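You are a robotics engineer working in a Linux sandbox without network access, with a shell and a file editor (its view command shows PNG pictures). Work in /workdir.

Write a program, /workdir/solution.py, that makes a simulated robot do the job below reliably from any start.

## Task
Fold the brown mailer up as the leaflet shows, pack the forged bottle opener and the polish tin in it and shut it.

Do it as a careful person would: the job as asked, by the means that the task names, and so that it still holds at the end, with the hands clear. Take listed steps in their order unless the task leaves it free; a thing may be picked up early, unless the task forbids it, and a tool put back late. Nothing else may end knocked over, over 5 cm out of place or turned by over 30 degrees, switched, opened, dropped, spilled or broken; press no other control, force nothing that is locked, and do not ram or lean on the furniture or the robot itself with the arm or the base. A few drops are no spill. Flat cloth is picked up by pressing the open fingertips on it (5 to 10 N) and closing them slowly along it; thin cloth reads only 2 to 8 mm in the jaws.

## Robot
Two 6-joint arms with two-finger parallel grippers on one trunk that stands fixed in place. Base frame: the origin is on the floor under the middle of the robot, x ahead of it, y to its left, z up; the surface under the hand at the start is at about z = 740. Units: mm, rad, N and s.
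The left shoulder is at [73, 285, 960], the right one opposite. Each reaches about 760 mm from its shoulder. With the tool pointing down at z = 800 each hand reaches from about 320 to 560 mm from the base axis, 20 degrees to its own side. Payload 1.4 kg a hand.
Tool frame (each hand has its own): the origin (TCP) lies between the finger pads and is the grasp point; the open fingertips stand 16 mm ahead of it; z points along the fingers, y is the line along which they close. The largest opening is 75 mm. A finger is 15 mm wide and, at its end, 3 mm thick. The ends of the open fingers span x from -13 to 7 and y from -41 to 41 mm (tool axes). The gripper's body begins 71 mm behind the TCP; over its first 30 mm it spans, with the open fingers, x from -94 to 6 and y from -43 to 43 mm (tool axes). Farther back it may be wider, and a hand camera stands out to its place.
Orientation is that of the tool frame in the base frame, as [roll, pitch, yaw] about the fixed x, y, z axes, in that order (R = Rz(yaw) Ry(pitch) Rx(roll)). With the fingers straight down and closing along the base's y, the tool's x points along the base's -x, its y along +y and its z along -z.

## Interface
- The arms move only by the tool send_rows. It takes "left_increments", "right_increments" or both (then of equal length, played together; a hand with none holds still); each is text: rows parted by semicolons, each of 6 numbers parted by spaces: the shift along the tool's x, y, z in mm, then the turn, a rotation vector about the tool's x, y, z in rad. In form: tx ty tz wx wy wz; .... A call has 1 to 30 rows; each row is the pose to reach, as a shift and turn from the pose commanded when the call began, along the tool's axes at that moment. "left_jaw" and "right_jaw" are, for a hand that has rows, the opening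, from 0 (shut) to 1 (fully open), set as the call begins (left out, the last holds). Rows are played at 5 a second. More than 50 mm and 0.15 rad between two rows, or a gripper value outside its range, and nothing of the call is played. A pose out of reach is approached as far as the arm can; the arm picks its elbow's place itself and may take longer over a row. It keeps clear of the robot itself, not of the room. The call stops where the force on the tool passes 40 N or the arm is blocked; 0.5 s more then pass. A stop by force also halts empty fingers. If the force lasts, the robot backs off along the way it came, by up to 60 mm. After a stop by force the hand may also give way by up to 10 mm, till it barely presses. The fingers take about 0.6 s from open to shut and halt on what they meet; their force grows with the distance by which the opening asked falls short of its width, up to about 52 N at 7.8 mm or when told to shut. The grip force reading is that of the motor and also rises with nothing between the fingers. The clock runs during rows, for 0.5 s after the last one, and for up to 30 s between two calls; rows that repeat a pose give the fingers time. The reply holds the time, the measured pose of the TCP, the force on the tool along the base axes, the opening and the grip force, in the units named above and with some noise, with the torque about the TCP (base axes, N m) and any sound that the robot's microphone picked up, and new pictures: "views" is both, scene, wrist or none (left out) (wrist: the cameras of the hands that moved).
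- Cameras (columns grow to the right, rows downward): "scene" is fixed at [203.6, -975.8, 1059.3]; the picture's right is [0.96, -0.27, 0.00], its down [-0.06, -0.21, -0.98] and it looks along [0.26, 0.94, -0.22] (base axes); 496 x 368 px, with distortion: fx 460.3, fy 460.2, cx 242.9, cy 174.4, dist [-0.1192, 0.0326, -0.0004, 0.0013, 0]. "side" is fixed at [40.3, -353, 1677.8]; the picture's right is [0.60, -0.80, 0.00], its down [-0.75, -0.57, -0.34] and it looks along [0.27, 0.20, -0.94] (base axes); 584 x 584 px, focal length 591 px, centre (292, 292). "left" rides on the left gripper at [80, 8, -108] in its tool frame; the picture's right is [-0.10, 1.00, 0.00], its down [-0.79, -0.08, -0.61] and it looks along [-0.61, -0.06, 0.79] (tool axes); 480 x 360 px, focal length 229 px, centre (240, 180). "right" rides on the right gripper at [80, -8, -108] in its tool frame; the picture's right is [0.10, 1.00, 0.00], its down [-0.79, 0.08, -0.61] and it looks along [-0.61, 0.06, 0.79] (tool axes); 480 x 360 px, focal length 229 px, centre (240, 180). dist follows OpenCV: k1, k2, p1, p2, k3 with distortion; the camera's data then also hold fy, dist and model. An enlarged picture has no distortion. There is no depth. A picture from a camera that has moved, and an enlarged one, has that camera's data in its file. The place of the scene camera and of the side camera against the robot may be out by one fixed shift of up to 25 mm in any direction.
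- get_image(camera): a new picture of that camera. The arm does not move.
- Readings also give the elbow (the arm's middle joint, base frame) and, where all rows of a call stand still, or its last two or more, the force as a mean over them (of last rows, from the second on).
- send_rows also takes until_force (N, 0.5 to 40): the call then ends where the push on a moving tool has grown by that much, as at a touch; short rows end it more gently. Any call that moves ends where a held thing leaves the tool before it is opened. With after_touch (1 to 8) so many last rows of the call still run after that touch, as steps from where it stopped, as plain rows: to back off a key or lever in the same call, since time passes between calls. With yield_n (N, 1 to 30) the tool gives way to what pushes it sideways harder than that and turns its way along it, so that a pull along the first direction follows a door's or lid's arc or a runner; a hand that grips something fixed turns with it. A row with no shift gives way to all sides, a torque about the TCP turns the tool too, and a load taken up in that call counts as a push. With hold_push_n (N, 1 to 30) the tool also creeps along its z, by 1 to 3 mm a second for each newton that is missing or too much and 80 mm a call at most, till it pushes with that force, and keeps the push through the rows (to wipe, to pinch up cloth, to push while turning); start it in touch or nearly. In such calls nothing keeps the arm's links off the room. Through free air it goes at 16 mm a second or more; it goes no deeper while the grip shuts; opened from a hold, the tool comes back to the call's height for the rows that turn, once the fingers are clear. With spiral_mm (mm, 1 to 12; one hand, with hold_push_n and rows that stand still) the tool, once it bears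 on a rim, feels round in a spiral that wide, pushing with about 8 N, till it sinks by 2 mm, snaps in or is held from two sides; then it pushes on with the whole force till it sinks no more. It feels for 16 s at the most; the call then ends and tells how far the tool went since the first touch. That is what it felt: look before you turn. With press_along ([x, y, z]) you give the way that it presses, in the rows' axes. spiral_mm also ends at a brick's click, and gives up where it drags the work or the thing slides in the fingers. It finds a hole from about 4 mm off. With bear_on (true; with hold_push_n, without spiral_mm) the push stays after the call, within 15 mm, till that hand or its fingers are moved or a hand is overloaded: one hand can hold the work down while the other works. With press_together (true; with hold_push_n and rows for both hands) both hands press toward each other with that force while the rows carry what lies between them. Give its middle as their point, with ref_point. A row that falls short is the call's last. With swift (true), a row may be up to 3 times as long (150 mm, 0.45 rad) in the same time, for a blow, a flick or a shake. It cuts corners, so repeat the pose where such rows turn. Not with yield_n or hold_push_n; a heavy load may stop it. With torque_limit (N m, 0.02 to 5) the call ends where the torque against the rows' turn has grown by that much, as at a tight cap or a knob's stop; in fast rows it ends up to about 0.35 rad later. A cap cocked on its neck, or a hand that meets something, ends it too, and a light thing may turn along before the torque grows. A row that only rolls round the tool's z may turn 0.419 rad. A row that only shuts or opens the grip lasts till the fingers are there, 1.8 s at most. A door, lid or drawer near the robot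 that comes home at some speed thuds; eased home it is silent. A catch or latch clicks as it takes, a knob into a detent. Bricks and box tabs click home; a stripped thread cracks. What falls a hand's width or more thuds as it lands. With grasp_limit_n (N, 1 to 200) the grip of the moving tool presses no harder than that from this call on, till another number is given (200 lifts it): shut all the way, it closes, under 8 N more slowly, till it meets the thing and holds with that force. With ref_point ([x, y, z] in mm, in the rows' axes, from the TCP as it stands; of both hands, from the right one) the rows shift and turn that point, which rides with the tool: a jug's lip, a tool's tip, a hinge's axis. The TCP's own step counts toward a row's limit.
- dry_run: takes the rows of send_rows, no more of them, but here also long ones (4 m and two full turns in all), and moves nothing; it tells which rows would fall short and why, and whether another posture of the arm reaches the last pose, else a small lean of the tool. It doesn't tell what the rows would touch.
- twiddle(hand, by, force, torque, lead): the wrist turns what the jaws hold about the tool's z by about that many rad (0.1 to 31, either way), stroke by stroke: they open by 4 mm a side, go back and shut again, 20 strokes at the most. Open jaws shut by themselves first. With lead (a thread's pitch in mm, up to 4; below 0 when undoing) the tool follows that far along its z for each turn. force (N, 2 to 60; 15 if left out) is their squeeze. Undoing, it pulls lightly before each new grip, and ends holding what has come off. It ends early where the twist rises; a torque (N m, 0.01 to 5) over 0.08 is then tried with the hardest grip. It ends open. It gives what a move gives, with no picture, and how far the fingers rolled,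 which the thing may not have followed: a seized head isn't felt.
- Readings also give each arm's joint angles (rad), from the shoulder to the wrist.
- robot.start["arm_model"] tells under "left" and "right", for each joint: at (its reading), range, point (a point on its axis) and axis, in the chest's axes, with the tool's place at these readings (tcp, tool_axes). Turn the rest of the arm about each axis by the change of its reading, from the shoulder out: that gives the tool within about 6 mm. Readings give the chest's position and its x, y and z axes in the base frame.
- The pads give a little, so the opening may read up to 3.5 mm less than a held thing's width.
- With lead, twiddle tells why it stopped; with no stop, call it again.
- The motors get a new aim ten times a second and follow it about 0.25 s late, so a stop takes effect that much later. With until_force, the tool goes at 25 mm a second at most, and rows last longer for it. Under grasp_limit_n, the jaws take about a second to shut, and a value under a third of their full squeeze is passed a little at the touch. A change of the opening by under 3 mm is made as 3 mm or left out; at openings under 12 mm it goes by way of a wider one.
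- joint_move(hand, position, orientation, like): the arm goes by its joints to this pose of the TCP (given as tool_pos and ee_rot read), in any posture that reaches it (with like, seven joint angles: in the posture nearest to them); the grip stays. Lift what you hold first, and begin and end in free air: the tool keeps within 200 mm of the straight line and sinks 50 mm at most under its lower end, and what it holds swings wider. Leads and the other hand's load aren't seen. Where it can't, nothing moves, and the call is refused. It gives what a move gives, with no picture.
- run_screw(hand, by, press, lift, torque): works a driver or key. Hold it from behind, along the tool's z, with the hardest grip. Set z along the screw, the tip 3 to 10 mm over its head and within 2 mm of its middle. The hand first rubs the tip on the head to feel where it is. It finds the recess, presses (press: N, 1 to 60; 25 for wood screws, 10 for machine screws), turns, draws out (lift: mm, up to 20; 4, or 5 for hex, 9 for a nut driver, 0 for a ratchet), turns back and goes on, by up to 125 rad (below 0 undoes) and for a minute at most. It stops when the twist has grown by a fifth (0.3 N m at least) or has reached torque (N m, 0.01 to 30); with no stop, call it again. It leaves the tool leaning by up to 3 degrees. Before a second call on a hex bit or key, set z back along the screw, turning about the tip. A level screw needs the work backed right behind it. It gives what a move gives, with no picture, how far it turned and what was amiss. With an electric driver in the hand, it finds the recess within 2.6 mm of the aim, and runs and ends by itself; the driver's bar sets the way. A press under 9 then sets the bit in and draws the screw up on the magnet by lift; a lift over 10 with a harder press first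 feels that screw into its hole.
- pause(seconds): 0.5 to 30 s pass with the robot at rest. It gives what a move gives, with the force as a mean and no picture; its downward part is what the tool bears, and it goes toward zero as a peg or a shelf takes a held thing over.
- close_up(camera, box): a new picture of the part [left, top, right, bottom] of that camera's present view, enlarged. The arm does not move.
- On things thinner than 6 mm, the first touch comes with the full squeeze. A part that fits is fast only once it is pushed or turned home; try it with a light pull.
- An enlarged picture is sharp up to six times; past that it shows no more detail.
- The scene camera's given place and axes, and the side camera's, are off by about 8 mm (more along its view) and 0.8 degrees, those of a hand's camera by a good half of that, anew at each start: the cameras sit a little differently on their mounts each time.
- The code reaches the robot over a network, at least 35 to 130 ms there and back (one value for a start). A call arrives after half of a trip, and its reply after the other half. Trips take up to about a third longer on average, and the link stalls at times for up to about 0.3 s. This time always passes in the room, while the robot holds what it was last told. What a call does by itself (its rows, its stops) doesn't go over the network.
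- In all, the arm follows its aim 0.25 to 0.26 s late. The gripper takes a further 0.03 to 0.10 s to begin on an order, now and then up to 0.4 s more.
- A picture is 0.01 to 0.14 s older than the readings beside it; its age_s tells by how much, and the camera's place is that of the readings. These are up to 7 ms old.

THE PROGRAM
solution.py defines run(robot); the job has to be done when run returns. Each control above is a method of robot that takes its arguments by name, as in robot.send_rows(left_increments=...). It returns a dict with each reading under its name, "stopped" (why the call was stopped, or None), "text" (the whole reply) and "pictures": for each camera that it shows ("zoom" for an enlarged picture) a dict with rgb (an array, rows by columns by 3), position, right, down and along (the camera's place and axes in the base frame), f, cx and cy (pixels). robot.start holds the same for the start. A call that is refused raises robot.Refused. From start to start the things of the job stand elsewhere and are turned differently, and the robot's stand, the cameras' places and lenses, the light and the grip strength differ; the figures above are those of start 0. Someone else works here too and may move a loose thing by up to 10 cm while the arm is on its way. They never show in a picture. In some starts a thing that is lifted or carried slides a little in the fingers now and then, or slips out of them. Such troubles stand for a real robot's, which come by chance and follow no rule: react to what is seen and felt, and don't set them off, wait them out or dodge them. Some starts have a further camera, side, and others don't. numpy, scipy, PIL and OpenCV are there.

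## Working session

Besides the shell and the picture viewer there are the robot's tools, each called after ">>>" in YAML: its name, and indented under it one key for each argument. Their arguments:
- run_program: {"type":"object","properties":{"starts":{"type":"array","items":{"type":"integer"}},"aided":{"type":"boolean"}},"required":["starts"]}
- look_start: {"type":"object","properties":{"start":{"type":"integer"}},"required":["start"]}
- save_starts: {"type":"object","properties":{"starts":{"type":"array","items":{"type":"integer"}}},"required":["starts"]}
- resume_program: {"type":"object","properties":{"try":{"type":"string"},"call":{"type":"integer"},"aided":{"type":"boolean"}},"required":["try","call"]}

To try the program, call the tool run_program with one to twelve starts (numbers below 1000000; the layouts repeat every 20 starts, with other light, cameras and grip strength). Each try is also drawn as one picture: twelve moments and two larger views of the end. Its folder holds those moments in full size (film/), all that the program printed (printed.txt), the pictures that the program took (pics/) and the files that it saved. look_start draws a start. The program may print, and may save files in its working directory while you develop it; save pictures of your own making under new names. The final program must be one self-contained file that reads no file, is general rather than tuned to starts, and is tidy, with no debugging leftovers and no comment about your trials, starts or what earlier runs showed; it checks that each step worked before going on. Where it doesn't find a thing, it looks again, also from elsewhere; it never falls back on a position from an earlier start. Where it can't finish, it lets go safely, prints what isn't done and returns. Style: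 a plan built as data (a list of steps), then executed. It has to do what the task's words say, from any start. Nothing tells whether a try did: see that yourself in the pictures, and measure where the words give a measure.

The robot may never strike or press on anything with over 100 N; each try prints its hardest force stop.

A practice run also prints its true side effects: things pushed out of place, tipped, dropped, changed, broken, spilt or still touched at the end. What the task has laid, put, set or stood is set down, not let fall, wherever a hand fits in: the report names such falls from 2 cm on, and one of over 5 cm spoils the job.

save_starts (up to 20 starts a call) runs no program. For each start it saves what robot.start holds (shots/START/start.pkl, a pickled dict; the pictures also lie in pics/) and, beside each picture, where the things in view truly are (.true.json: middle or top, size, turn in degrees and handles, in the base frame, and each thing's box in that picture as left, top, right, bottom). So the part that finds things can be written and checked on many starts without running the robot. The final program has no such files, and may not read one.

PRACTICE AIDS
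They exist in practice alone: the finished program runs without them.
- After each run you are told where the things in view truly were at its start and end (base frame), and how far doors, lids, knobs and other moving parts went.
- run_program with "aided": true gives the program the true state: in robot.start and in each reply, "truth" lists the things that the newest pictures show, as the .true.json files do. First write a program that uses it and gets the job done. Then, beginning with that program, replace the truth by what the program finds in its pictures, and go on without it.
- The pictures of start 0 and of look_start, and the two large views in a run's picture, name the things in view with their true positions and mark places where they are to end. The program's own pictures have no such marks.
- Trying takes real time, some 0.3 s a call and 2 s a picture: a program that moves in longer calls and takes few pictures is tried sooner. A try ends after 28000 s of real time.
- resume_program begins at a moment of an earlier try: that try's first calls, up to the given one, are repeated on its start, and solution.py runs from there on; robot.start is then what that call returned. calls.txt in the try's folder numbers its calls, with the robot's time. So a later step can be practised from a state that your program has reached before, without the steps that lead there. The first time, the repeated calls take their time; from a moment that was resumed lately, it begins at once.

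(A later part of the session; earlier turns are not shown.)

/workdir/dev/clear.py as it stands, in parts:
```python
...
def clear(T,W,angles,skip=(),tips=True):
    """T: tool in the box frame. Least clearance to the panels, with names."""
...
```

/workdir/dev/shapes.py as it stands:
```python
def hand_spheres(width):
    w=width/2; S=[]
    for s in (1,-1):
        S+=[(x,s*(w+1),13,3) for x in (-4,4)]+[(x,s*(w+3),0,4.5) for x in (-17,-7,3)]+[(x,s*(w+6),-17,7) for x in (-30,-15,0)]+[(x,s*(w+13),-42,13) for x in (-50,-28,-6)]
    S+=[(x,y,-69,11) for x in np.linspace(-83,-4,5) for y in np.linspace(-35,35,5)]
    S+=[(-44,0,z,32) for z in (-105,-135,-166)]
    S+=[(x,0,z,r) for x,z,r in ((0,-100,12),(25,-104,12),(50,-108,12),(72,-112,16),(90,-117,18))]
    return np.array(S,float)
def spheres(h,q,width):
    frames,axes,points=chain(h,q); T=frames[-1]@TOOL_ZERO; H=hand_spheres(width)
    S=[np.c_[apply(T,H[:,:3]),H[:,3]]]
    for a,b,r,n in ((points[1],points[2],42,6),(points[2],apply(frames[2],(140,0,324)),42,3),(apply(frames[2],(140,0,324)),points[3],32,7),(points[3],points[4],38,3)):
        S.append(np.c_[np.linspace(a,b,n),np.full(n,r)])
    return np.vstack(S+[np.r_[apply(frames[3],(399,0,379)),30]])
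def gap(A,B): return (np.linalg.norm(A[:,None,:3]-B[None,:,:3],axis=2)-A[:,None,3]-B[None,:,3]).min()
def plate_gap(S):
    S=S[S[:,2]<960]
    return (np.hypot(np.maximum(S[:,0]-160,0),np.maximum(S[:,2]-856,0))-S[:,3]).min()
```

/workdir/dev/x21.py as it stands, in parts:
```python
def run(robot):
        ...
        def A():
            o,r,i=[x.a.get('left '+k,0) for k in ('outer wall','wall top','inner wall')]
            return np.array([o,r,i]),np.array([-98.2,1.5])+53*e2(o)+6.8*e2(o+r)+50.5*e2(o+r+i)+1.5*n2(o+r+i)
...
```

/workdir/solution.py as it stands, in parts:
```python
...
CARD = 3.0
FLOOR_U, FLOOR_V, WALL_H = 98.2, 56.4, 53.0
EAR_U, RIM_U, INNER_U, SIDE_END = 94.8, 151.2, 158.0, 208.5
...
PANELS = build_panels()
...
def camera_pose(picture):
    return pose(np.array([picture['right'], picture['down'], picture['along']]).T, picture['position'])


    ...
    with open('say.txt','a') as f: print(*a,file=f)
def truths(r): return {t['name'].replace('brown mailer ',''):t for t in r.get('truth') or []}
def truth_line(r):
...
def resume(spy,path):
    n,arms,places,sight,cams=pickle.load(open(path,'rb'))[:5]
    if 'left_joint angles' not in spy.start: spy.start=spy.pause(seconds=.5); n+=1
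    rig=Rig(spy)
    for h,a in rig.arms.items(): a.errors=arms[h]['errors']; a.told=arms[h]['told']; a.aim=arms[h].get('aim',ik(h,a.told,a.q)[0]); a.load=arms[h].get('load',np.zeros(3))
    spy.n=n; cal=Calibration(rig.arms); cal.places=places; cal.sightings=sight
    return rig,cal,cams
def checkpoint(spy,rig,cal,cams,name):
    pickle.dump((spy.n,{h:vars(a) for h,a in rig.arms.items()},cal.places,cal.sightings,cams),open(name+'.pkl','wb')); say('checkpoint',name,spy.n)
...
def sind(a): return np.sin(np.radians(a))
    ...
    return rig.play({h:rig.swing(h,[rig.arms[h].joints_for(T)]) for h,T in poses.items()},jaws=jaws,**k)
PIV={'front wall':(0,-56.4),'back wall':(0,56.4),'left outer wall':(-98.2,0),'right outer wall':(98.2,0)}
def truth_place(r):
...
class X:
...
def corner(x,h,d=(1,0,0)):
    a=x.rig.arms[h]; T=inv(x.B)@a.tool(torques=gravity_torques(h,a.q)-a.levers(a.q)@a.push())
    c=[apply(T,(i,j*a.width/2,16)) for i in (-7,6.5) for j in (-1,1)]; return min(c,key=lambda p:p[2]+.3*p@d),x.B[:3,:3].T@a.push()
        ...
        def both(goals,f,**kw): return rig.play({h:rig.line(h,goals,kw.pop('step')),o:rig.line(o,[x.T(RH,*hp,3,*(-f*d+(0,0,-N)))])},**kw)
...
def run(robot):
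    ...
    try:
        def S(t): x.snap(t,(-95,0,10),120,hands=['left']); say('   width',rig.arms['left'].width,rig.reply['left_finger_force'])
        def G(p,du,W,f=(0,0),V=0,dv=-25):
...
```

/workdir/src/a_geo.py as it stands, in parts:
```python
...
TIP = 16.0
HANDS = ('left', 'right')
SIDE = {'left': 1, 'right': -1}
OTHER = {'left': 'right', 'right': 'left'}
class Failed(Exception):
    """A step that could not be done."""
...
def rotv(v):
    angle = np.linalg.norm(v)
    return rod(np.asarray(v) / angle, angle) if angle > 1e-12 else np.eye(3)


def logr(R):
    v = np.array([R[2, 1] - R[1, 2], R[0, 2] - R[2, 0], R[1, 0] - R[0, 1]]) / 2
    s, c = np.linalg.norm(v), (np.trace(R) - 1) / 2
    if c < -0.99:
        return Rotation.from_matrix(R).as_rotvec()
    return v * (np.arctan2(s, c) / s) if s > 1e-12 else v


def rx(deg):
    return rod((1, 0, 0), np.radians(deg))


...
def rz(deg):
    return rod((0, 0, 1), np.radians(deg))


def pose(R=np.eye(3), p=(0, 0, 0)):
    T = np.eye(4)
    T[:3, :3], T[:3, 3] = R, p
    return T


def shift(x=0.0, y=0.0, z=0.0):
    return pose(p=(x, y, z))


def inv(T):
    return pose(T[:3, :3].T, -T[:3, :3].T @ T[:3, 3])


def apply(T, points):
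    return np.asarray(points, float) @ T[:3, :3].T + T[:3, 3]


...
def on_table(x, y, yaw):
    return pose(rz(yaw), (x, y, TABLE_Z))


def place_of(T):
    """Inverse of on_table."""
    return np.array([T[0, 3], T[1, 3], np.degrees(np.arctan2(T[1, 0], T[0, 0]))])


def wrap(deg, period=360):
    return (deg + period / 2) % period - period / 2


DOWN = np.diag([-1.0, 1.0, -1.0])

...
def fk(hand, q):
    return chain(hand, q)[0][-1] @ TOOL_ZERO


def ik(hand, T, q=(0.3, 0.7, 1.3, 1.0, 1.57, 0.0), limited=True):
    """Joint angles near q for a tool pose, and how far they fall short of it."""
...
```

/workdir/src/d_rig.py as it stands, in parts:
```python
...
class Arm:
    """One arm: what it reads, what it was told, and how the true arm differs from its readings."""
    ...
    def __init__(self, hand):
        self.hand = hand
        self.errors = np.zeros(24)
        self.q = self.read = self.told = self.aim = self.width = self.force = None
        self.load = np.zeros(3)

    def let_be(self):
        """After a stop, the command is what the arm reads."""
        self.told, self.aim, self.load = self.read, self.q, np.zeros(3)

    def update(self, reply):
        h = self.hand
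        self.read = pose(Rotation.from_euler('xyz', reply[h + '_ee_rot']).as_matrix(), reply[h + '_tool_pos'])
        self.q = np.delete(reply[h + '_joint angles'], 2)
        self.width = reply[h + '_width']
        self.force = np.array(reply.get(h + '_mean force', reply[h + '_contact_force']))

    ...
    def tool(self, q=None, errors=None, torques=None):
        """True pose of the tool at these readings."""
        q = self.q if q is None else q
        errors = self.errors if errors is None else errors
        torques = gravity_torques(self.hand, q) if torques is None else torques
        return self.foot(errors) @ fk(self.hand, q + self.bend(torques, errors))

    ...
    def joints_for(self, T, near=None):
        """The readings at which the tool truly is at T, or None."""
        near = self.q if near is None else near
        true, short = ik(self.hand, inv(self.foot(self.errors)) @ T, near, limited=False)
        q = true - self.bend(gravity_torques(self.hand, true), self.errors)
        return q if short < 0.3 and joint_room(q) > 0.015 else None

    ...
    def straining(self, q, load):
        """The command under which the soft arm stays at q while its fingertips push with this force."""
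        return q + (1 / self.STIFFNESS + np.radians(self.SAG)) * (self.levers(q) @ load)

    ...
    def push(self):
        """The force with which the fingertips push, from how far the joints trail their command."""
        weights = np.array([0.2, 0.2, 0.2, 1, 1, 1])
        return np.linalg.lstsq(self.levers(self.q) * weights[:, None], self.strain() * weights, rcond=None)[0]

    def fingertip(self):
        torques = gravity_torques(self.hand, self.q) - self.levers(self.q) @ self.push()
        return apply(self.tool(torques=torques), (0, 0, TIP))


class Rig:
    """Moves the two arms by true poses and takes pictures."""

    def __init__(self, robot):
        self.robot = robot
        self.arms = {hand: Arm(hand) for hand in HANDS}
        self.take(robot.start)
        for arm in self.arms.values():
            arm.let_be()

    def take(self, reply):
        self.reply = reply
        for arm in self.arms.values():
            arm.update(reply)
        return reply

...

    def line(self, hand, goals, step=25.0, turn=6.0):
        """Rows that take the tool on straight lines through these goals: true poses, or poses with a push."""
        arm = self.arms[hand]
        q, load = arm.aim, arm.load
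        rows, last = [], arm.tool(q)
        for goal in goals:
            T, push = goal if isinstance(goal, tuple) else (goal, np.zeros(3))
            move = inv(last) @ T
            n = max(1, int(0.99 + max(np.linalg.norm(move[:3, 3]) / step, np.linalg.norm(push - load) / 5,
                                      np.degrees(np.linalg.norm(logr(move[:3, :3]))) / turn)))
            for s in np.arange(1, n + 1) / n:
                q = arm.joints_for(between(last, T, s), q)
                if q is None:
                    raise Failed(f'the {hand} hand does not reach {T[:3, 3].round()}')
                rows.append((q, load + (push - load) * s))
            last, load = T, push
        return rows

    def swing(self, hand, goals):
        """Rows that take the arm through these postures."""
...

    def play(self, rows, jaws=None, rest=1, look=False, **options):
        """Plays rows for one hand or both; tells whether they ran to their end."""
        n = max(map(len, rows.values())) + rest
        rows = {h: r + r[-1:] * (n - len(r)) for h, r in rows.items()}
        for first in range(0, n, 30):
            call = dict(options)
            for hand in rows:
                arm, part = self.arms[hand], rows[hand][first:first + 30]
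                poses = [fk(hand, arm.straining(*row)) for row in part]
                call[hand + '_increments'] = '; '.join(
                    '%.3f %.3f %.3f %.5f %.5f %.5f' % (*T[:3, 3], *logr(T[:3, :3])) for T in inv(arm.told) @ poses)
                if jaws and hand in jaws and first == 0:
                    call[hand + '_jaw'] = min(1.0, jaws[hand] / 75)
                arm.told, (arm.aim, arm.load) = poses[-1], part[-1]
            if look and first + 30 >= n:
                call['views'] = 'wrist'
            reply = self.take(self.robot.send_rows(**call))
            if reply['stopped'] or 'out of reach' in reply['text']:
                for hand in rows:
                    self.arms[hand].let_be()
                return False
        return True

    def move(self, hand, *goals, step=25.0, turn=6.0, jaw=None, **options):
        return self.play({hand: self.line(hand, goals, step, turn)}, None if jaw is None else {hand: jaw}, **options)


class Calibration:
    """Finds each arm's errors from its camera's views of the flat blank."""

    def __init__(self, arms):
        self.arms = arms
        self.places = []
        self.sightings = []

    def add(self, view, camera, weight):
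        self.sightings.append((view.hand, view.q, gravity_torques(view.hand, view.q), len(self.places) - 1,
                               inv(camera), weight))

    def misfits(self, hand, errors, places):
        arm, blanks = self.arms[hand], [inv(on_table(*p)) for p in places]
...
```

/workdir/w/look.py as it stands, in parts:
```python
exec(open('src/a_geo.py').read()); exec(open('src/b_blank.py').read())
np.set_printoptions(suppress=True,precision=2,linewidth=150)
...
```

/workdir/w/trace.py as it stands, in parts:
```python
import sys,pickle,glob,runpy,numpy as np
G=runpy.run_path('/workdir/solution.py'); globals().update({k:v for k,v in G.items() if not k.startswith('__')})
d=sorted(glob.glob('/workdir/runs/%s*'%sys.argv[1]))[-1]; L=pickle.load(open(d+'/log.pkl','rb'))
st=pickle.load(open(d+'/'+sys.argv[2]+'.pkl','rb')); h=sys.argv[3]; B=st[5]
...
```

View /workdir/w/o.png

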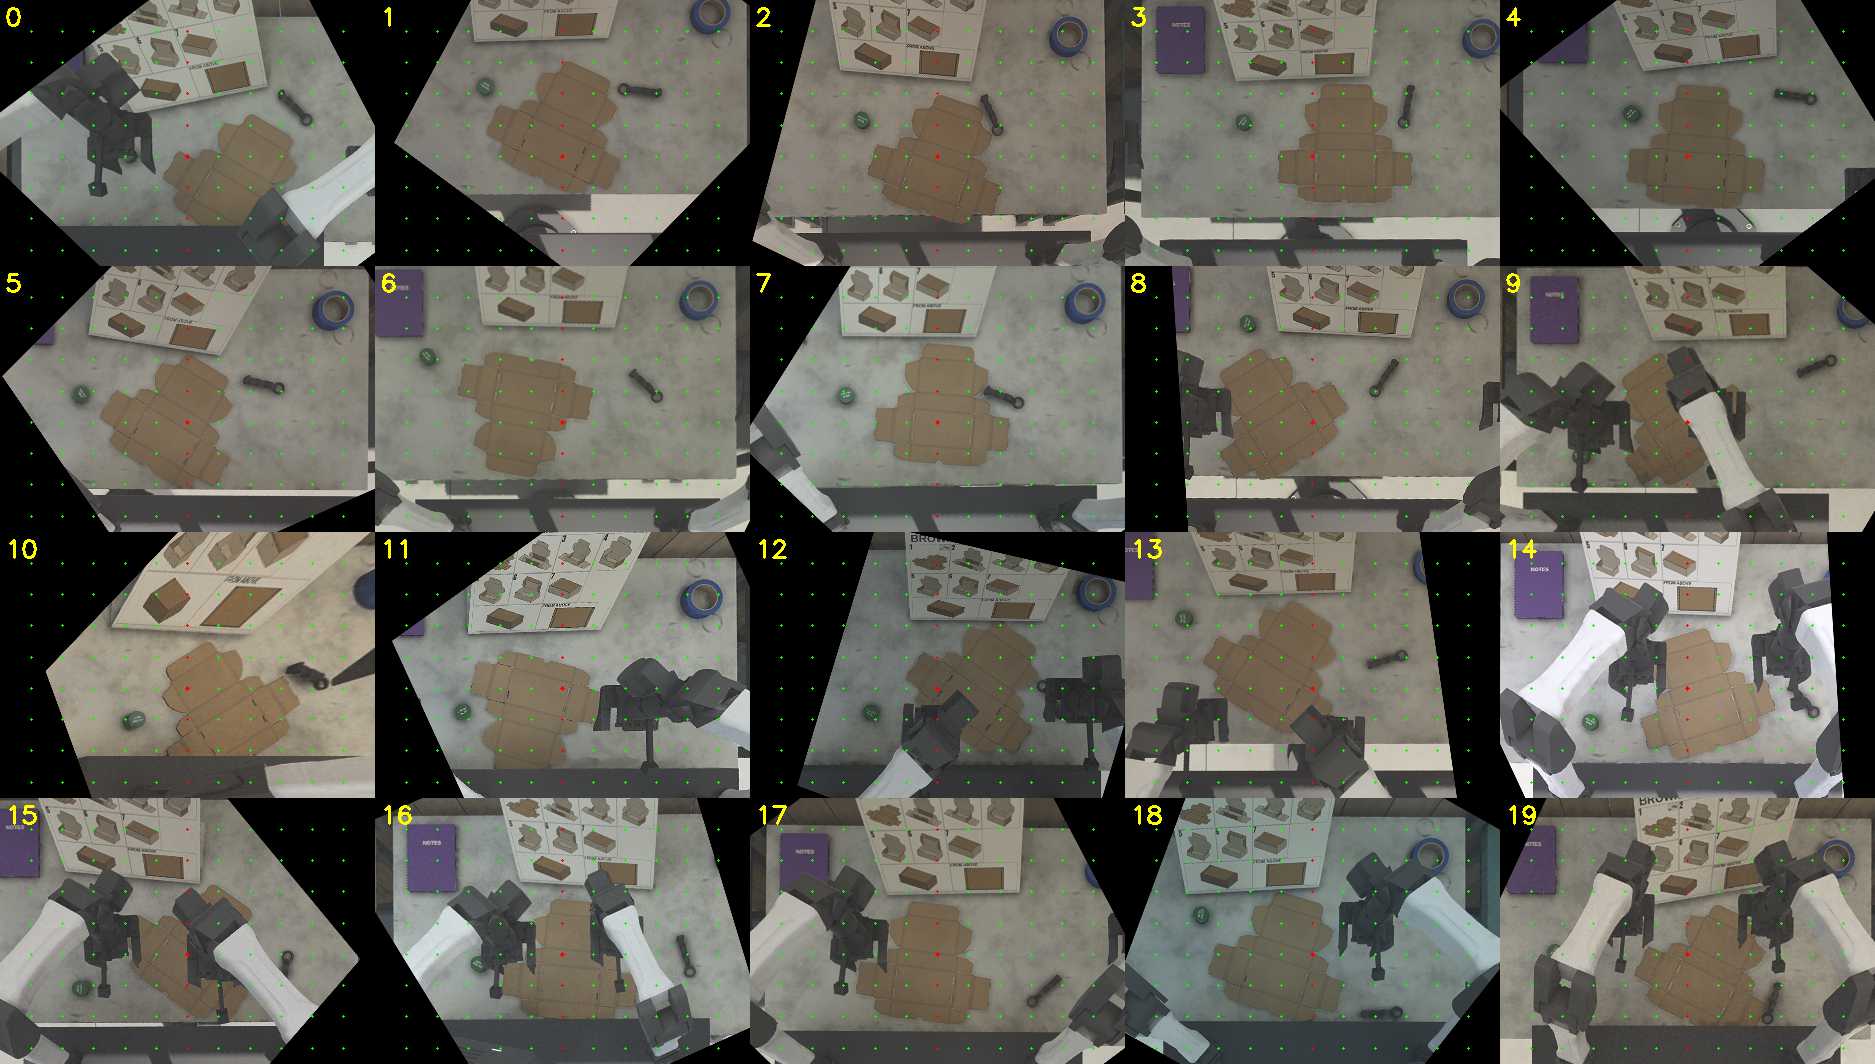

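```bash
cd /workdir && mkdir -p old && cp -r src old/src_v1 && cp mk.sh old/mk_v1.sh && python3 - <<'E'
s=open('src/d_rig.py').read()
a=s.index('    def play(self'); b=s.index('class Calibration')
s=s[:a]+'''    def play(self, rows, jaws=None, rest=1, look=False, **options):
        """Plays rows for one hand or both."""
        n = max(map(len, rows.values())) + rest
        rows = {h: r + r[-1:] * (n - len(r)) for h, r in rows.items()}
        first = slips = 0
        while first < n:
            call = dict(options)
            for hand in rows:
                arm, part = self.arms[hand], rows[hand][first:first + 30]
                poses = [fk(hand, arm.straining(*row)) for row in part]
                call[hand + '_increments'] = '; '.join(
                    '%.3f %.3f %.3f %.5f %.5f %.5f' % (*T[:3, 3], *logr(T[:3, :3])) for T in inv(arm.told) @ poses)
                if jaws and hand in jaws:
                    call[hand + '_jaw'] = min(1.0, jaws[hand] / 75)
                arm.told, (arm.aim, arm.load) = poses[-1], part[-1]
            if look and first + 30 >= n:
                call['views'] = 'wrist'
            reply = self.take(self.robot.send_rows(**call))
            trouble = reply['stopped'] or re.search('.*out of reach.*', reply['text'])
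            if not trouble:
                first += 30
                continue
            for hand, arm in self.arms.items():
                if hand in rows or np.linalg.norm(arm.push() + arm.force) > 10:
                    arm.let_be()
            slips += 1
            if 'left the tool' not in str(trouble) or slips > 2:
                raise Failed(reply['stopped'] or trouble[0])
            first += int(re.search(r'row (\\d+)', trouble)[1]) - 1

    def move(self, goals, jaws=None, step=25.0, turn=6.0, **options):
        self.play({h: self.line(h, g, step, turn) for h, g in goals.items()}, jaws, **options)

    def fly(self, goals, jaws=None, **options):
        """Moves by the joints, through free air."""
        postures = {h: self.arms[h].joints_for(T) for h, T in goals.items()}
        for hand, q in postures.items():
            if q is None:
                raise Failed(f'the {hand} hand does not reach {goals[hand][:3, 3].round()}')
        self.play({h: self.swing(h, [q]) for h, q in postures.items()}, jaws, **options)


'''+s[b:]
s=s.replace("        self.load = np.zeros(3)\n\n    def let_be","        self.load = np.zeros(3)\n        self.heard = ''\n\n    def let_be",0)
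s=s.replace("        self.arms = {hand: Arm(hand) for hand in HANDS}\n","        self.arms = {hand: Arm(hand) for hand in HANDS}\n        self.clicks = 0\n")
s=s.replace("        self.reply = reply\n","        self.reply = reply\n        self.clicks += reply['text'].count('click')\n")
s=s.replace("T, push = goal if isinstance(goal, tuple) else (goal, np.zeros(3))","T, push = goal if isinstance(goal, tuple) else (goal, NO_PUSH)")
open('src/d_rig.py','w').write(s)
s=open('src/a_geo.py').read()
s=s.replace("DOWN = np.diag([-1.0, 1.0, -1.0])","""def sind(deg):
    return np.sin(np.radians(deg))


def cosd(deg):
    return np.cos(np.radians(deg))


def unit(v):
    return np.asarray(v, float) / np.linalg.norm(v)


DOWN = np.diag([-1.0, 1.0, -1.0])
UP = np.array([0, 0, 1.0])
NO_PUSH = np.zeros(3)""")
open('src/a_geo.py','w').write(s)
E
cat > src/e_goals.py <<'E'
# ---------------------------------------------------------------- goals for the fingers
# A goal is a tool pose and the force with which the fingertips push there, both in the mailer's frame.
# Goals are written for work on the left side and are mirrored for the right.

MIRROR_U, MIRROR_Y = np.diag([-1.0, 1, 1, 1]), np.diag([1.0, -1, 1, 1])


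def pointing(along, camera):
    """Tool axes with the fingers along one direction and the camera toward another."""
    z = unit(along)
    x = unit(camera - z * (z @ camera))
    return np.array([x, np.cross(z, x), z]).T


def lean(du, dv, camera):
    """The wrist leans by du degrees toward +u and dv toward +v; the camera stands at that bearing from +u."""
    return pointing((-np.tan(np.radians(du)), -np.tan(np.radians(dv)), -1), np.array([cosd(camera), sind(camera), 0]))


def slant(tilt, toward, camera):
    """The wrist leans by tilt degrees toward one bearing; the camera stands at another."""
    return pointing(-rz(toward) @ (sind(tilt), 0, cosd(tilt)), np.array([cosd(camera), sind(camera), 0]))


def at(R, place, push=NO_PUSH, aside=0.0):
    """The middle between the fingertips, or a point that far aside of it along the jaws, at this place."""
    return pose(R, np.asarray(place, float) - R @ (0, aside, TIP)), np.asarray(push, float)


def tip(R, place, push=NO_PUSH, width=0.0, aside=0.0):
    """Like at, but the height is that of the fingers' lowest corner."""
    low = 6.7 * abs(R[2, 0]) + (width / 2 + 2.4) * abs(R[2, 1]) + aside * R[2, 1]
    return at(R, np.asarray(place, float) + low * UP, push, aside)


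def moved(goal, by):
    return shift(*by) @ goal[0], NO_PUSH


def backed(goal, distance):
    return goal[0] @ shift(z=-distance), NO_PUSH


def outward(deg):
    """Direction of a left side flap that has been raised by this angle."""
    return np.array([-cosd(deg), 0, sind(deg)])


def side_flap(outer, rim, inner, r, v=0.0, off=0.0):
    """A point r along the left inner wall and off its middle plane, toward the face that lay on the table."""
    total = outer + rim + inner
    return ((-FLOOR_U, v, CARD / 2) + WALL_H * outward(outer) + (INNER_U - RIM_U) * outward(outer + rim)
            + r * outward(total) + off * outward(total - 90))


class Hold:
    """Shut fingers that press the card onto the table."""

    def __init__(self, R, u, v, newtons=20):
        self.R, self.u, self.v, self.newtons = R, u, v, newtons

    def over(self, height):
        return tip(self.R, (self.u, self.v, CARD + height))

    def on(self, against=NO_PUSH, newtons=None):
        return self.over(0)[0], -np.asarray(against) * (1, 1, 0) - (newtons or self.newtons) * UP


E
cat > src/g_job.py <<'E'
# ---------------------------------------------------------------- the work

STAND_BY = at(lean(-20, 0, 200), (-190, 0, 190))


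class Job:
    """What is known of the mailer, and the moves that all steps share."""

    def __init__(self, robot):
        self.rig = Rig(robot)
        self.arms = self.rig.arms
        self.box = None
        self.angles = {name: 0.0 for name in PANELS}
        self.things = {}

    def frame(self, side, box=None):
        box = self.box if box is None else box
        return box if side == 'left' else box @ MIRROR_U

    def goal(self, side, goal, box=None):
        frame = self.frame(side, box)
        return frame @ goal[0] @ (np.eye(4) if side == 'left' else MIRROR_Y), frame[:3, :3] @ goal[1]

    def move(self, side, *work, hold=(), jaw=None, **options):
        """Straight moves of this side's hand and, with hold, of the other one."""
        goals = {h: [self.goal(side, g) for g in gs] for h, gs in ((side, work), (OTHER[side], hold)) if gs}
        self.rig.move(goals, None if jaw is None else {next(iter(goals)): jaw}, **options)

    def move_both(self, *goals, jaw=None, **options):
        self.rig.move({h: [self.goal(h, g) for g in goals] for h in HANDS},
                      None if jaw is None else dict.fromkeys(HANDS, jaw), **options)

    def fly(self, side, goal, jaw=0, hand=None):
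        self.rig.fly({hand or side: self.goal(side, goal)[0]}, {hand or side: jaw}, rest=0, grasp_limit_n=200)

    def fly_both(self, goal, jaw=0):
        self.rig.fly({h: self.goal(h, goal)[0] for h in HANDS}, dict.fromkeys(HANDS, jaw), rest=0, grasp_limit_n=200)

    def stand_by(self, *hands, **options):
        x, y, _ = place_of(self.box)
        near = on_table(np.clip(x, 300, 420), np.clip(y, -80, 80), -90)
        self.rig.fly({h: self.goal(h, STAND_BY, near)[0] for h in hands}, dict.fromkeys(hands, 75), **options)

    def press(self, side, hold, height=90):
        self.fly(side, hold.over(height), hand=OTHER[side])
        self.move(side, hold=[hold.over(15)], rest=0)
        self.move(side, hold=[hold.over(6), hold.over(0), hold.on(newtons=4), hold.on()], step=12, rest=2)

    def unpress(self, side, hold, height=90):
        self.move(side, hold=[hold.on(newtons=3), hold.over(0), hold.over(10), hold.over(height)], rest=0)

    def felt(self, side, hand=None):
        """Where the fingertips are and how they push, as for the left side."""
        arm, back = self.arms[hand or side], np.linalg.inv(self.frame(side))
        return apply(back, arm.fingertip()), back[:3, :3] @ arm.push()

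    def lift_edge(self, side, hold, edge, toward, radius, push, R):
        """Raises a flat flap: one open finger presses on its edge and rubs it up. Gives the goal where it ends."""
        edge, toward, width = np.array([*edge, 0.0]), np.array([*toward, 0.0]), 30
        aside = -np.sign(R[:, 1] @ toward) * width / 2

        def finger(ahead, height, forward=0.0, down=0.0):
            return tip(R, edge + ahead * toward + height * UP, forward * toward - down * UP, width, aside)

        def arc(deg, forward):
            return finger(radius * (1 - cosd(deg)), radius * sind(deg), forward)

        braced = [hold.on(0.4 * push * toward)]
        self.fly(side, finger(-6, 70), width)
        for _ in range(4):
            self.move(side, finger(-6, 20), rest=0)
            self.move(side, finger(-5, 5), finger(-5, 0, 0, 2), step=12, rest=2)
            self.move(side, finger(0.5, 0, 3, 1), finger(0.5, 0, 4, 5), finger(0.5, -1, push, 5),
                      hold=braced, step=3, rest=2)
            self.move(side, finger(0.5, 2, push), finger(1, 7, push), arc(16, push), arc(26, push),
                      hold=braced, step=6)
            if self.felt(side)[1] @ toward > push / 2:
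                break
            self.move(side, finger(-10, 35), hold=[hold.on()], rest=0)
        else:
            raise Failed('the finger keeps slipping off the edge')
        self.move(side, arc(35, push), arc(48, 0.7 * push), finger(0.65 * radius, 0.62 * radius, 4),
                  hold=[hold.on()], step=6)
        self.move(side, arc(50, 0), finger(-8, 0.8 * radius), finger(-10, 80), step=12, rest=0)
        return finger(-10, 80)


E
cat > src/h_steps.py <<'E'
# ---------------------------------------------------------------- the steps

DRAG_SPOTS = [(u * s, v) for s in (-1, 1) for u, v in ((183, 0), (120, -78), (120, 78), (104, 175), (55, 240), (55, -80))]
MIDDLE = np.array([0, 70.0, 0])


def drag_pose(hand, box, spot, middle, height, push=NO_PUSH):
    """Shut fingers on a spot of the blank; their lean suits the arm when the blank lies at middle."""
    place = apply(middle, (*spot, 0))
    toward = np.degrees(np.arctan2(300 * SIDE[hand] - place[1], 60 - place[0]))
    tilt = np.interp(np.hypot(place[0] - 60, place[1] - 300 * SIDE[hand]), (380, 600), (0, 40))
    R = middle[:3, :3].T @ slant(tilt, toward, toward - 50 * SIDE[hand])
    return box @ tip(R, (*spot, CARD + height))[0], np.asarray(push, float)


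def plan_stroke(job, path):
    """The two spots, far apart, by which the hands can drag the blank along this path."""
    middle, usable = path[len(path) // 2], {}
    for hand, arm in job.arms.items():
        def fits(spot):
            places = [apply(box, (*spot, 0)) for box in path]
            return all(p[0] > job.front + 15 and p[1] * SIDE[hand] > -60 for p in places) and all(
                arm.joints_for(drag_pose(hand, box, spot, middle, h)[0]) is not None
                for box in (path[0], middle, path[-1]) for h in (-20, 60))
        usable[hand] = [spot for spot in DRAG_SPOTS if fits(spot)]

    def apart(pair):
        return min((box[:2, :2] @ np.subtract(*pair))[1] for box in path)
    pair = max(((a, b) for a in usable['left'] for b in usable['right']), key=apart, default=None)
    return dict(zip(HANDS, pair)) if pair and apart(pair) > 150 else None


def drag_blank(job):
    """One stroke that brings the flat blank toward its working place."""
    start, end = (place_of(T @ shift(*MIDDLE)) for T in (job.box, job.bench))
    way = np.r_[end[:2] - start[:2], wrap(end[2] - start[2])]
    for most in (50, 30, 15):
        stroke = way * (1, 1, min(1, most / (abs(way[2]) + 1e-9)))
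        n = int(max(np.linalg.norm(stroke[:2]) / 15, abs(stroke[2]) / 4)) + 2
        path = [on_table(*(start + stroke * s)) @ shift(*-MIDDLE) for s in np.linspace(0, 1, n + 1)]
        spots = plan_stroke(job, path)
        if spots:
            break
    else:
        raise Failed('the blank lies out of reach')
    middle, down = path[len(path) // 2], -9 * UP

    def goals(box, *heights, push=NO_PUSH):
        return {h: [drag_pose(h, box, spots[h], middle, height, push) for height in heights] for h in HANDS}

    def sliding(hand, a, b):
        return drag_pose(hand, b, spots[hand], middle, 0,
                         down + 4 * unit(apply(b, (*spots[hand], 0)) - apply(a, (*spots[hand], 0))))

    for hand, (goal,) in goals(path[0], 60).items():
        job.rig.fly({hand: goal[0]}, {hand: 0}, rest=0)
    job.rig.move(goals(path[0], 8, 0), step=15, rest=0)
    job.rig.move(goals(path[0], 0, push=down), rest=2)
    job.rig.move({h: [sliding(h, a, b) for a, b in zip(path, path[1:])] for h in HANDS}, rest=2)
    job.rig.move(goals(path[-1], 0, push=down), rest=0)
    job.rig.move(goals(path[-1], 0, 10, 60), rest=0)
    job.box = path[-1]


def lift_side_flap(job, side):
    hold = Hold(lean(46, 20, -60), -130, 35, 22)
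    job.press(side, hold)
    job.lift_edge(side, hold, (-SIDE_END, 10), (1, 0), 57, 13, lean(-9, 0, 270))
    job.stand_by(side, rest=0)
    job.unpress(side, hold)
    job.angles.update({side + ' rim': 10, side + ' inner': 12})


def crease_rim(job, side):
    """Takes the raised inner wall by its faces and bends it up while pulling, which creases the rim's hinge."""
    hold, v, width = Hold(lean(46, 20, -60), -130, 35, 22), 10, 16

    def under(u, w):
        return tip(lean(-45, 0, 270), (u, v, w), NO_PUSH, width, -np.sign(lean(-45, 0, 270)[0, 1]) * width / 2)

    def grip(rim, inner, pull=0):
        along = outward(rim + inner)
        return at(pointing(-along, np.array([0, -1, 0])), side_flap(0, rim, inner, 30, v), pull * along)

    job.press(side, hold)
    job.fly(side, under(-222, 60), width)
    job.move(side, under(-220, 12), under(-217, 4.5), step=12, rest=2)
    job.move(side, under(-200, 4.5), under(-190, 12), grip(12, 33), step=5)
    job.move(side, grip(12, 33), jaw=0, rest=8, grasp_limit_n=25)
    job.move(side, grip(14, 36, 9), grip(28, 37, 9), grip(48, 37, 9), turn=4, rest=3)
    job.note('bent')
    job.move(side, grip(30, 26))
    job.move(side, grip(26, 22), jaw=25, rest=6, grasp_limit_n=200)
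    job.move(side, backed(grip(26, 22), 45), moved(backed(grip(26, 22), 45), (0, 0, 40)), rest=0)
    job.stand_by(side, rest=0)
    job.unpress(side, hold)
    job.angles.update({side + ' rim': 26, side + ' inner': 11})


def lift_back_ear(job, side):
    hold = Hold(lean(40, 10, -60), 20, 77)
    job.press(side, hold)
    job.lift_edge(side, hold, (-147.3, 77), (1, 0), 52, 9, lean(-9, 0, 270))
    job.stand_by(side, rest=0)
    job.unpress(side, hold)
    job.angles[side + ' back ear'] = 22


def crease_back_ear(job, side):
    """Pushes the raised ear far over, so that it springs back to about upright."""
    hold, now = Hold(lean(40, 10, -60), 30, 77), job.angles[side + ' back ear']

    def finger(deg, r=42, off=5, push=0):
        place = (-EAR_U, 80, CARD / 2) + r * outward(deg) + off * outward(deg - 90)
        return at(lean(-40, 0, 270), place, push * outward(deg + 90))

    start = tip(lean(-40, 0, 270), (-160, 80, 4.5)) if now < 40 else finger(now - 25)
    job.press(side, hold)
    job.fly(side, moved(start, (0, 0, 70)))
    job.move(side, start, step=15, rest=2)
    if now < 40:
        job.move(side, tip(lean(-40, 0, 270), (-143, 80, 4.5)), step=6, rest=0)
    job.move(side, *[finger(a, push=1.5) for a in np.arange(160, max(now, 30), -13)[::-1]], step=10, rest=2)
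    job.note('over')
    job.rig.wait(8)
    job.move(side, *[finger(a, off=8) for a in (140, 120, 100, 80, 60)], moved(finger(60), (0, 0, 60)), rest=0)
    job.stand_by(side, rest=0)
    job.unpress(side, hold)
    job.angles[side + ' back ear'] = 92


def raise_back(job):
    """Both hands take the back ears and stand the back wall up by them."""
    def ear(deg, dv, push=NO_PUSH, ahead=0.0):
        return at(lean(0, dv, 270), (-EAR_U, FLOOR_V + ahead, CARD / 2) + rx(deg) @ (0, 22, 36), push)

    ahead = np.clip(job.far - place_of(job.box)[0], 0, 120)
    job.fly_both(moved(ear(0, 20), (0, 20, 60)), 44)
    job.move_both(ear(0, 20), step=15, rest=2)
    job.move_both(ear(0, 20), jaw=0, rest=6)
    job.note('pinched')
    job.move_both(*[ear(a, 20 - a, -4 * UP) for a in range(0, 56, 5)], rest=2)
    job.note('55')
    job.move_both(ear(55, -35, -4 * UP), jaw=0, rest=4, grasp_limit_n=10)
    job.move_both(*[ear(a, -35, -6 * UP) for a in range(60, 91, 5)], rest=2)
    job.note('90')
    job.move_both(ear(90, -35, (0, 2, -5), ahead), step=10, rest=2)
    job.box = job.box @ shift(y=ahead)
    job.rig.wait(10)
    job.note('carried')
    job.move_both(*[ear(a, -35, -2 * UP) for a in (80, 70, 60)])
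    job.move_both(ear(60, -35), jaw=40, rest=4, grasp_limit_n=200)
    job.move_both(backed(ear(60, -35), 80), rest=0)
    job.angles['back'] = 52


E
cat >> src/d_rig.py <<'E'
E
python3 - <<'E'
s=open('/workdir/src/d_rig.py').read()
s=s.replace("    def line(self, hand","    def wait(self, seconds):\n        self.take(self.robot.pause(seconds=seconds))\n\n    def line(self, hand")
open('/workdir/src/d_rig.py','w').write(s)
E
cat > dev/h.py <<'E'
import pickle, os, time
np.set_printoptions(suppress=True,precision=1,linewidth=170)
def say(*a):
    with open('say.txt','a') as f: print(*a,file=f)
class Spy:
    def __init__(s,robot): s._r=robot; s.start=robot.start; s.Refused=robot.Refused; s.log=[('start',{},robot.start,'')]; s.n=0; s.tag=''; s.truth={}
    def __getattr__(s,name):
        f=getattr(s._r,name)
        def g(**k):
            s.n+=1
            r=f(**k); s.log.append((name,k,r,s.tag))
            if r.get('pictures'): s.truth.update(truths(r))
            if r.get('stopped') or 'out of reach' in r['text']: say('  !!',s.n,(r.get('stopped') or '')[:90],[x for x in r['text'].split('\n') if 'reach' in x])
            for x in r['text'].split('\n'):
                if 'heard' in x: say('  ~~',s.n,x)
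            return r
        return g
    def save(s): pickle.dump(s.log,open('log.pkl','wb'))
def plain(k):
    k=k.replace('brown mailer ','').replace('wall top','rim').replace(' wall','').replace('lid wing','wing').replace(' flap','')
    return {'brown mailer':'box','polish tin':'tin','forged bottle opener':'opener'}.get(k,k)
def truths(r): return {plain(t['name']):t for t in r.get('truth') or []}
def truth_line(T):
    m=T.get('box')
    return (str([int(c) for c in m['centre']])+' %g %g | '%(m['yaw'],m['tilt']) if m else '')+', '.join('%s %.0f'%(k.replace('left ','L').replace('right ','R'),t['now']) for k,t in sorted(T.items()) if 'now' in t and abs(t['now'])>1.5)
PIV={'front':(0,-56.4),'back':(0,56.4),'left outer':(-98.2,0),'right outer':(98.2,0)}
def truth_place(T):
    m=T.get('box')
    if not m: return None
    P=[((0,0),m['centre'][:2])]+[(p,T[k]['pivot'][:2]) for k,p in PIV.items() if k in T]
    return least_squares(lambda x:np.r_[np.ravel([apply(on_table(*x),(*p,0))[:2]-q for p,q in P]),x[2]-m['yaw']],[*m['centre'][:2],m['yaw']]).x
def zoom(spy,cams,cam,pt,size):
    p=cams[cam]; d=np.array(pt,float)-p['position']; z=d@p['along']
    x=p['f']*(d@p['right'])/z+p['cx'];y=p['f']*(d@p['down'])/z+p['cy'];w=p['f']*size/z/2
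    H,W=p['rgb'].shape[:2]
    return spy.close_up(camera=cam,box=[int(max(0,x-w)),int(max(0,y-w*H/W)),int(min(W,x+w)),int(min(H,y+w*H/W))])
class Dev(Job):
    notes=True; side='left'; mock=False; label=''
    def note(s,tag,pt=(0,30,50),size=480,cam='scene'):
        if s.mock or not s.notes: return
        spy=s.rig.robot; spy.tag=s.label+' '+tag; r=zoom(spy,s.cams,cam,apply(s.box,pt),size)
        say('  ',tag,*['%s%s%s%.0f'%(h[0],*(a.round().astype(int) for a in s.felt('left',h)),s.arms[h].width) for h in HANDS],truth_line(truths(r)))
    def believe(s):
        if s.mock: return
        T=s.rig.robot.truth; p=truth_place(T)
        if p is not None: s.box=s.off@on_table(*p)
        s.angles.update({k:t['now'] for k,t in T.items() if 'now' in t})
        for k in ('tin','opener'):
            if k in T: s.things[k]=s.off@on_table(*T[k]['centre'][:2],T[k]['yaw'])
    def look(s):
        spy=s.rig.robot; spy.tag=s.label+' look'; spy.truth={}
        s.stand_by(*HANDS,rest=2,look=True); s.believe(); say('look',spy.n,'t=%d'%s.rig.reply['t'],truth_line(spy.truth))
    def keep(s,name):
        if s.mock: return
        spy=s.rig.robot; d={k:v for k,v in vars(s).items() if k not in('rig','arms','cal')}
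        pickle.dump((spy.n,{h:vars(a) for h,a in s.arms.items()},d),open('%s.pkl'%name,'wb')); say('checkpoint',name,spy.n)
    def load(s,path):
        import glob
        n,arms,d=pickle.load(open(glob.glob('/workdir/runs/%s_*/%s.pkl'%tuple(path.split('/')))[-1],'rb')); spy=s.rig.robot
        vars(s).update(d); spy.n+=n
        for h,a in s.arms.items():
            for k in ('errors','told','aim','load'): setattr(a,k,arms[h][k])
    def do(s,f,*a,keep=True):
        s.label=' '.join([f.__name__]+[str(x)[0] for x in a]); say('==',s.label); f(s,*a); s.look()
        if keep: s.keep(s.label.replace(' ','_'))
def begin(robot):
    spy=Spy(robot)
    if 'left_joint angles' not in spy.start: spy.start=spy.pause(seconds=.5)
    job=Dev(spy); job.mock=hasattr(type(robot),'is_mock')
    if job.mock: robot.job=job
    return job
def run(robot):
    job=begin(robot)
    try: main(job)
    except Failed as e:
        import traceback; say('FAILED',e,[f.line[:100] for f in traceback.extract_tb(e.__traceback__)][2:-1]); job.note('failed')
    finally: job.rig.robot.save()
E
cat > mk.sh <<'E'
#!/bin/bash
cd /workdir; cat src/[a-h]_*.py dev/h.py "$@" > solution.py; python3 -c "import ast;ast.parse(open('solution.py').read())"
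E
cat > dev/mock.py <<'E'
"""Kinematic stand-in for the robot: lints a dev program for reach and clearances."""
import sys,pickle,glob,runpy,os,numpy as np
from scipy.spatial.transform import Rotation
G=runpy.run_path('/workdir/solution.py'); globals().update({k:v for k,v in G.items() if not k.startswith('__')})
exec(open('/workdir/dev/clear.py').read())
class Mock:
    is_mock=True
    class Refused(Exception): pass
    def __init__(s,r):
        s.q={h:np.delete(r[h+'_joint angles'],2) for h in HANDS}; s.T={h:fk(h,s.q[h]) for h in HANDS}; s.w={h:r[h+'_width'] for h in HANDS}; s.n=0; s.t=0; s.start=s.reply(); s.job=None
    def reply(s):
        r={'stopped':None,'text':'','pictures':{},'t':s.t}
        for h in HANDS:
            r.update({h+'_tool_pos':s.T[h][:3,3],h+'_ee_rot':Rotation.from_matrix(s.T[h][:3,:3]).as_euler('xyz'),h+'_joint angles':np.insert(s.q[h],2,0),h+'_width':s.w[h],h+'_contact_force':[0,0,0],h+'_finger_force':0})
        return r
    def send_rows(s,**k):
        s.n+=1; rows={h:[np.array(x.split(),float) for x in k[h+'_increments'].split(';')] for h in HANDS if h+'_increments' in k}
        T0=dict(s.T); worst={}; job=s.job; f=sys._getframe()
        while f and f.f_code.co_name!='play': f=f.f_back
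        plan,first=f.f_locals['rows'],f.f_locals['first']; names=[]
        while f:
            if 'solution' in f.f_code.co_filename: names.append('%s:%d'%(f.f_code.co_name,f.f_lineno))
            f=f.f_back
        for h in rows:
            if h+'_jaw' in k: s.w[h]=k[h+'_jaw']*75
        for i in range(len(next(iter(rows.values())))):
            s.t+=.2; C={}
            for h in rows:
                T=T0[h]@pose(rotv(rows[h][i][3:]),rows[h][i][:3]); d=inv(s.T[h])@T
                if np.linalg.norm(d[:3,3])>50 or np.linalg.norm(logr(d[:3,:3]))>.15: print(s.n,'ROW TOO LONG',h,i)
                s.T[h]=T; q,e=ik(h,T,s.q[h]); s.q[h]=plan[h][first+i][0]
                if e>1: worst['reach '+h]=-round(e)
                if job.box is not None and not getattr(job,'blind',0):
                    c=clear(inv(job.box)@job.arms[h].tool(s.q[h]),s.w[h],job.angles,tips=False)
                    if c[0]<4: key='%s %s/%s'%(h[0],c[1],c[2]); worst[key]=min(worst.get(key,99),c[0])
            S={h:spheres(h,ik(h,s.T[h],s.q[h])[0],s.w[h]) for h in HANDS}
            for name,d in [('arms',gap(S['left'],S['right']))]+[('plate '+h,plate_gap(S[h])) for h in rows]:
                if d<(24 if name=='arms' else 8): worst[name]=min(worst.get(name,99),round(d))
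        s.t+=.6
        if worst: print([n for n in names if n.split(':')[0] not in('play','move','fly','do','main','run','move_both','fly_both')],job.label[-1:],worst)
        return s.reply()
    def __getattr__(s,n): return lambda **k:s.reply()
d=sorted(glob.glob('/workdir/runs/%s*'%sys.argv[1]))[-1]; L=pickle.load(open(d+'/log.pkl','rb'))
os.makedirs('/tmp/m',exist_ok=True); os.chdir('/tmp/m')
if os.path.exists('say.txt'): os.remove('say.txt')
i=int(sys.argv[2]) if len(sys.argv)>2 else -1
while 'left_joint angles' not in L[i][2]: i-=1
m=Mock(L[i][2]); ARGS=sys.argv[3:]; run.__globals__['ARGS']=ARGS
_b=G['begin']
def begin2(robot):
    job=_b(robot); load=job.load
    def load2(p):
        load(p)
        for h,a in job.arms.items(): m.T[h]=a.told; m.q[h]=a.aim
        job.rig.take(m.reply())
    job.load=load2; return job
run.__globals__['begin']=begin2
run(m)
print('ok',m.n,'calls',round(m.t),'s',[l for l in open('say.txt') if 'FAILED' in l] if os.path.exists('say.txt') else '')
E
cat > dev/y1.py <<'E'
def main(job):
    n,arms,places,sight,cams=pickle.load(open('/workdir/runs/008_start4/state.pkl','rb'))[:5]
    for h,a in job.arms.items(): a.errors=arms[h]['errors']; a.told=arms[h]['told']; a.aim=ik(h,a.told,a.q)[0]
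    job.rig.robot.n+=n; job.cams=cams; job.box=on_table(*places[0]); job.off=job.box@inv(on_table(350,-43,-95))
    job.front=200; job.far=400; job.bench=on_table(float(ARGS[0]) if job.mock else 300,-25,-90)
    job.look()
    job.do(drag_blank); job.do(drag_blank)
    if job.mock:
        for side in HANDS:
            for f in (lift_side_flap,crease_rim,lift_back_ear,crease_back_ear): job.do(f,side)
        job.do(raise_back)
E
./mk.sh dev/y1.py; python3 dev/mock.py 008 -1 300
```

```text
/workdir/solution.py:107: RuntimeWarning: invalid value encountered in divide
  return np.asarray(v, float) / np.linalg.norm(v)
Traceback (most recent call last):
  File "/workdir/dev/mock.py", line 58, in <module>
    run(m)
    ~~~^^^
  File "/workdir/solution.py", line 1016, in run
    try: main(job)
         ~~~~^^^^^
  File "/workdir/solution.py", line 1026, in main
    job.do(drag_blank); job.do(drag_blank)
                        ~~~~~~^^^^^^^^^^^^
  File "/workdir/solution.py", line 1006, in do
    s.label=' '.join([f.__name__]+[str(x)[0] for x in a]); say('==',s.label); f(s,*a); s.look()
                                                                              ~^^^^^^
  File "/workdir/solution.py", line 845, in drag_blank
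    job.rig.move({h: [sliding(h, a, b) for a, b in zip(path, path[1:])] for h in HANDS}, rest=2)
    ~~~~~~~~~~~~^^^^^^^^^^^^^^^^^^^^^^^^^^^^^^^^^^^^^^^^^^^^^^^^^^^^^^^^^^^^^^^^^^^^^^^^^^^^^^^^
  File "/workdir/solution.py", line 582, in move
    self.play({h: self.line(h, g, step, turn) for h, g in goals.items()}, jaws, **options)
    ~~~~~~~~~^^^^^^^^^^^^^^^^^^^^^^^^^^^^^^^^^^^^^^^^^^^^^^^^^^^^^^^^^^^^^^^^^^^^^^^^^^^^^
  File "/workdir/solution.py", line 568, in play
    reply = self.take(self.robot.send_rows(**call))
                      ~~~~~~~~~~~~~~~~~~~~^^^^^^^^
  File "/workdir/solution.py", line 953, in g
    r=f(**k); s.log.append((name,k,r,s.tag))
  File "/workdir/dev/mock.py", line 37, in send_rows
    for name,d in [('arms',gap(S['left'],S['right']))]+[('plate '+h,plate_gap(S[h])) for h in rows]:
                                                                    ~~~~~~~~~^^^^^^
  File "<string>", line 18, in plate_gap
ValueError: zero-size array to reduction operation minimum which has no identity
```

```bash
cd /workdir && sed -i 's|return np.asarray(v, float) / np.linalg.norm(v)|return np.asarray(v, float) / (np.linalg.norm(v) + 1e-9)|' src/a_geo.py && sed -i 's|    S=S\[S\[:,2\]<960\]|    S=S[S[:,2]<1960]|' dev/shapes.py && sed -i 's/300,-25,-90/300,0 if job.mock else -25,-90/' dev/y1.py && ./mk.sh dev/y1.py; time python3 dev/mock.py 008 -1 280; python3 dev/mock.py 008 -1 340
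```

```text
['crease_rim:874'] l {'l finger/left inner': 3}
['crease_rim:874'] r {'r finger/right inner': 3}
['press:745', 'lift_back_ear:888'] r {'l body/left back ear': 1}
['press:746', 'lift_back_ear:888'] r {'l body/left back ear': -5}
['lift_edge:772', 'lift_back_ear:889'] r {'l body/left back ear': -5}
['lift_edge:774', 'lift_back_ear:889'] r {'l body/left back ear': -5}
['lift_edge:781', 'lift_back_ear:889'] r {'l body/left back ear': -5}
['unpress:749', 'lift_back_ear:891'] r {'l body/left back ear': -5}
['press:745', 'crease_back_ear:904'] r {'l finger/left back ear': -2}
['press:746', 'crease_back_ear:904'] r {'l finger/left back ear': -5}
['unpress:749', 'crease_back_ear:914'] r {'l finger/left back ear': -5}
ok 119 calls 256 s ['FAILED the left hand does not reach [384.  95. 853.] ["s.label=\' \'.join([f.__name__]+[str(x)[0] for x in a]); say(\'==\',s.label); f(s,*a); s.look()", \'job.fly_both(moved(ear(0, 20), (0, 20, 60)), 44)\', \'self.rig.fly({h: self.goal(h, goal)[0] for h in HANDS}, dict.fromkeys(HANDS, jaw), rest=0, grasp_lim\']\n']
['crease_rim:874'] l {'l finger/left inner': 3}
['crease_rim:874'] r {'r finger/right inner': 3}
['press:745', 'lift_back_ear:888'] r {'l body/left back ear': 1}
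['press:746', 'lift_back_ear:888'] r {'l body/left back ear': -5}
['lift_edge:772', 'lift_back_ear:889'] r {'l body/left back ear': -5}
['lift_edge:774', 'lift_back_ear:889'] r {'l body/left back ear': -5}
['lift_edge:781', 'lift_back_ear:889'] r {'l body/left back ear': -5}
['unpress:749', 'lift_back_ear:891'] r {'l body/left back ear': -5}
['press:745', 'crease_back_ear:904'] r {'l finger/left back ear': -2}
['press:746', 'crease_back_ear:904'] r {'l finger/left back ear': -5}
['unpress:749', 'crease_back_ear:914'] r {'l body/left back ear': -5, 'l finger/left back ear': -5}
ok 119 calls 255 s ['FAILED the left hand does not reach [444.  95. 853.] ["s.label=\' \'.join([f.__name__]+[str(x)[0] for x in a]); say(\'==\',s.label); f(s,*a); s.look()", \'job.fly_both(moved(ear(0, 20), (0, 20, 60)), 44)\', \'self.rig.fly({h: self.goal(h, goal)[0] for h in HANDS}, dict.fromkeys(HANDS, jaw), rest=0, grasp_lim\']\n']
real	0m5.477s
user	0m5.174s
sys	0m0.508s
```

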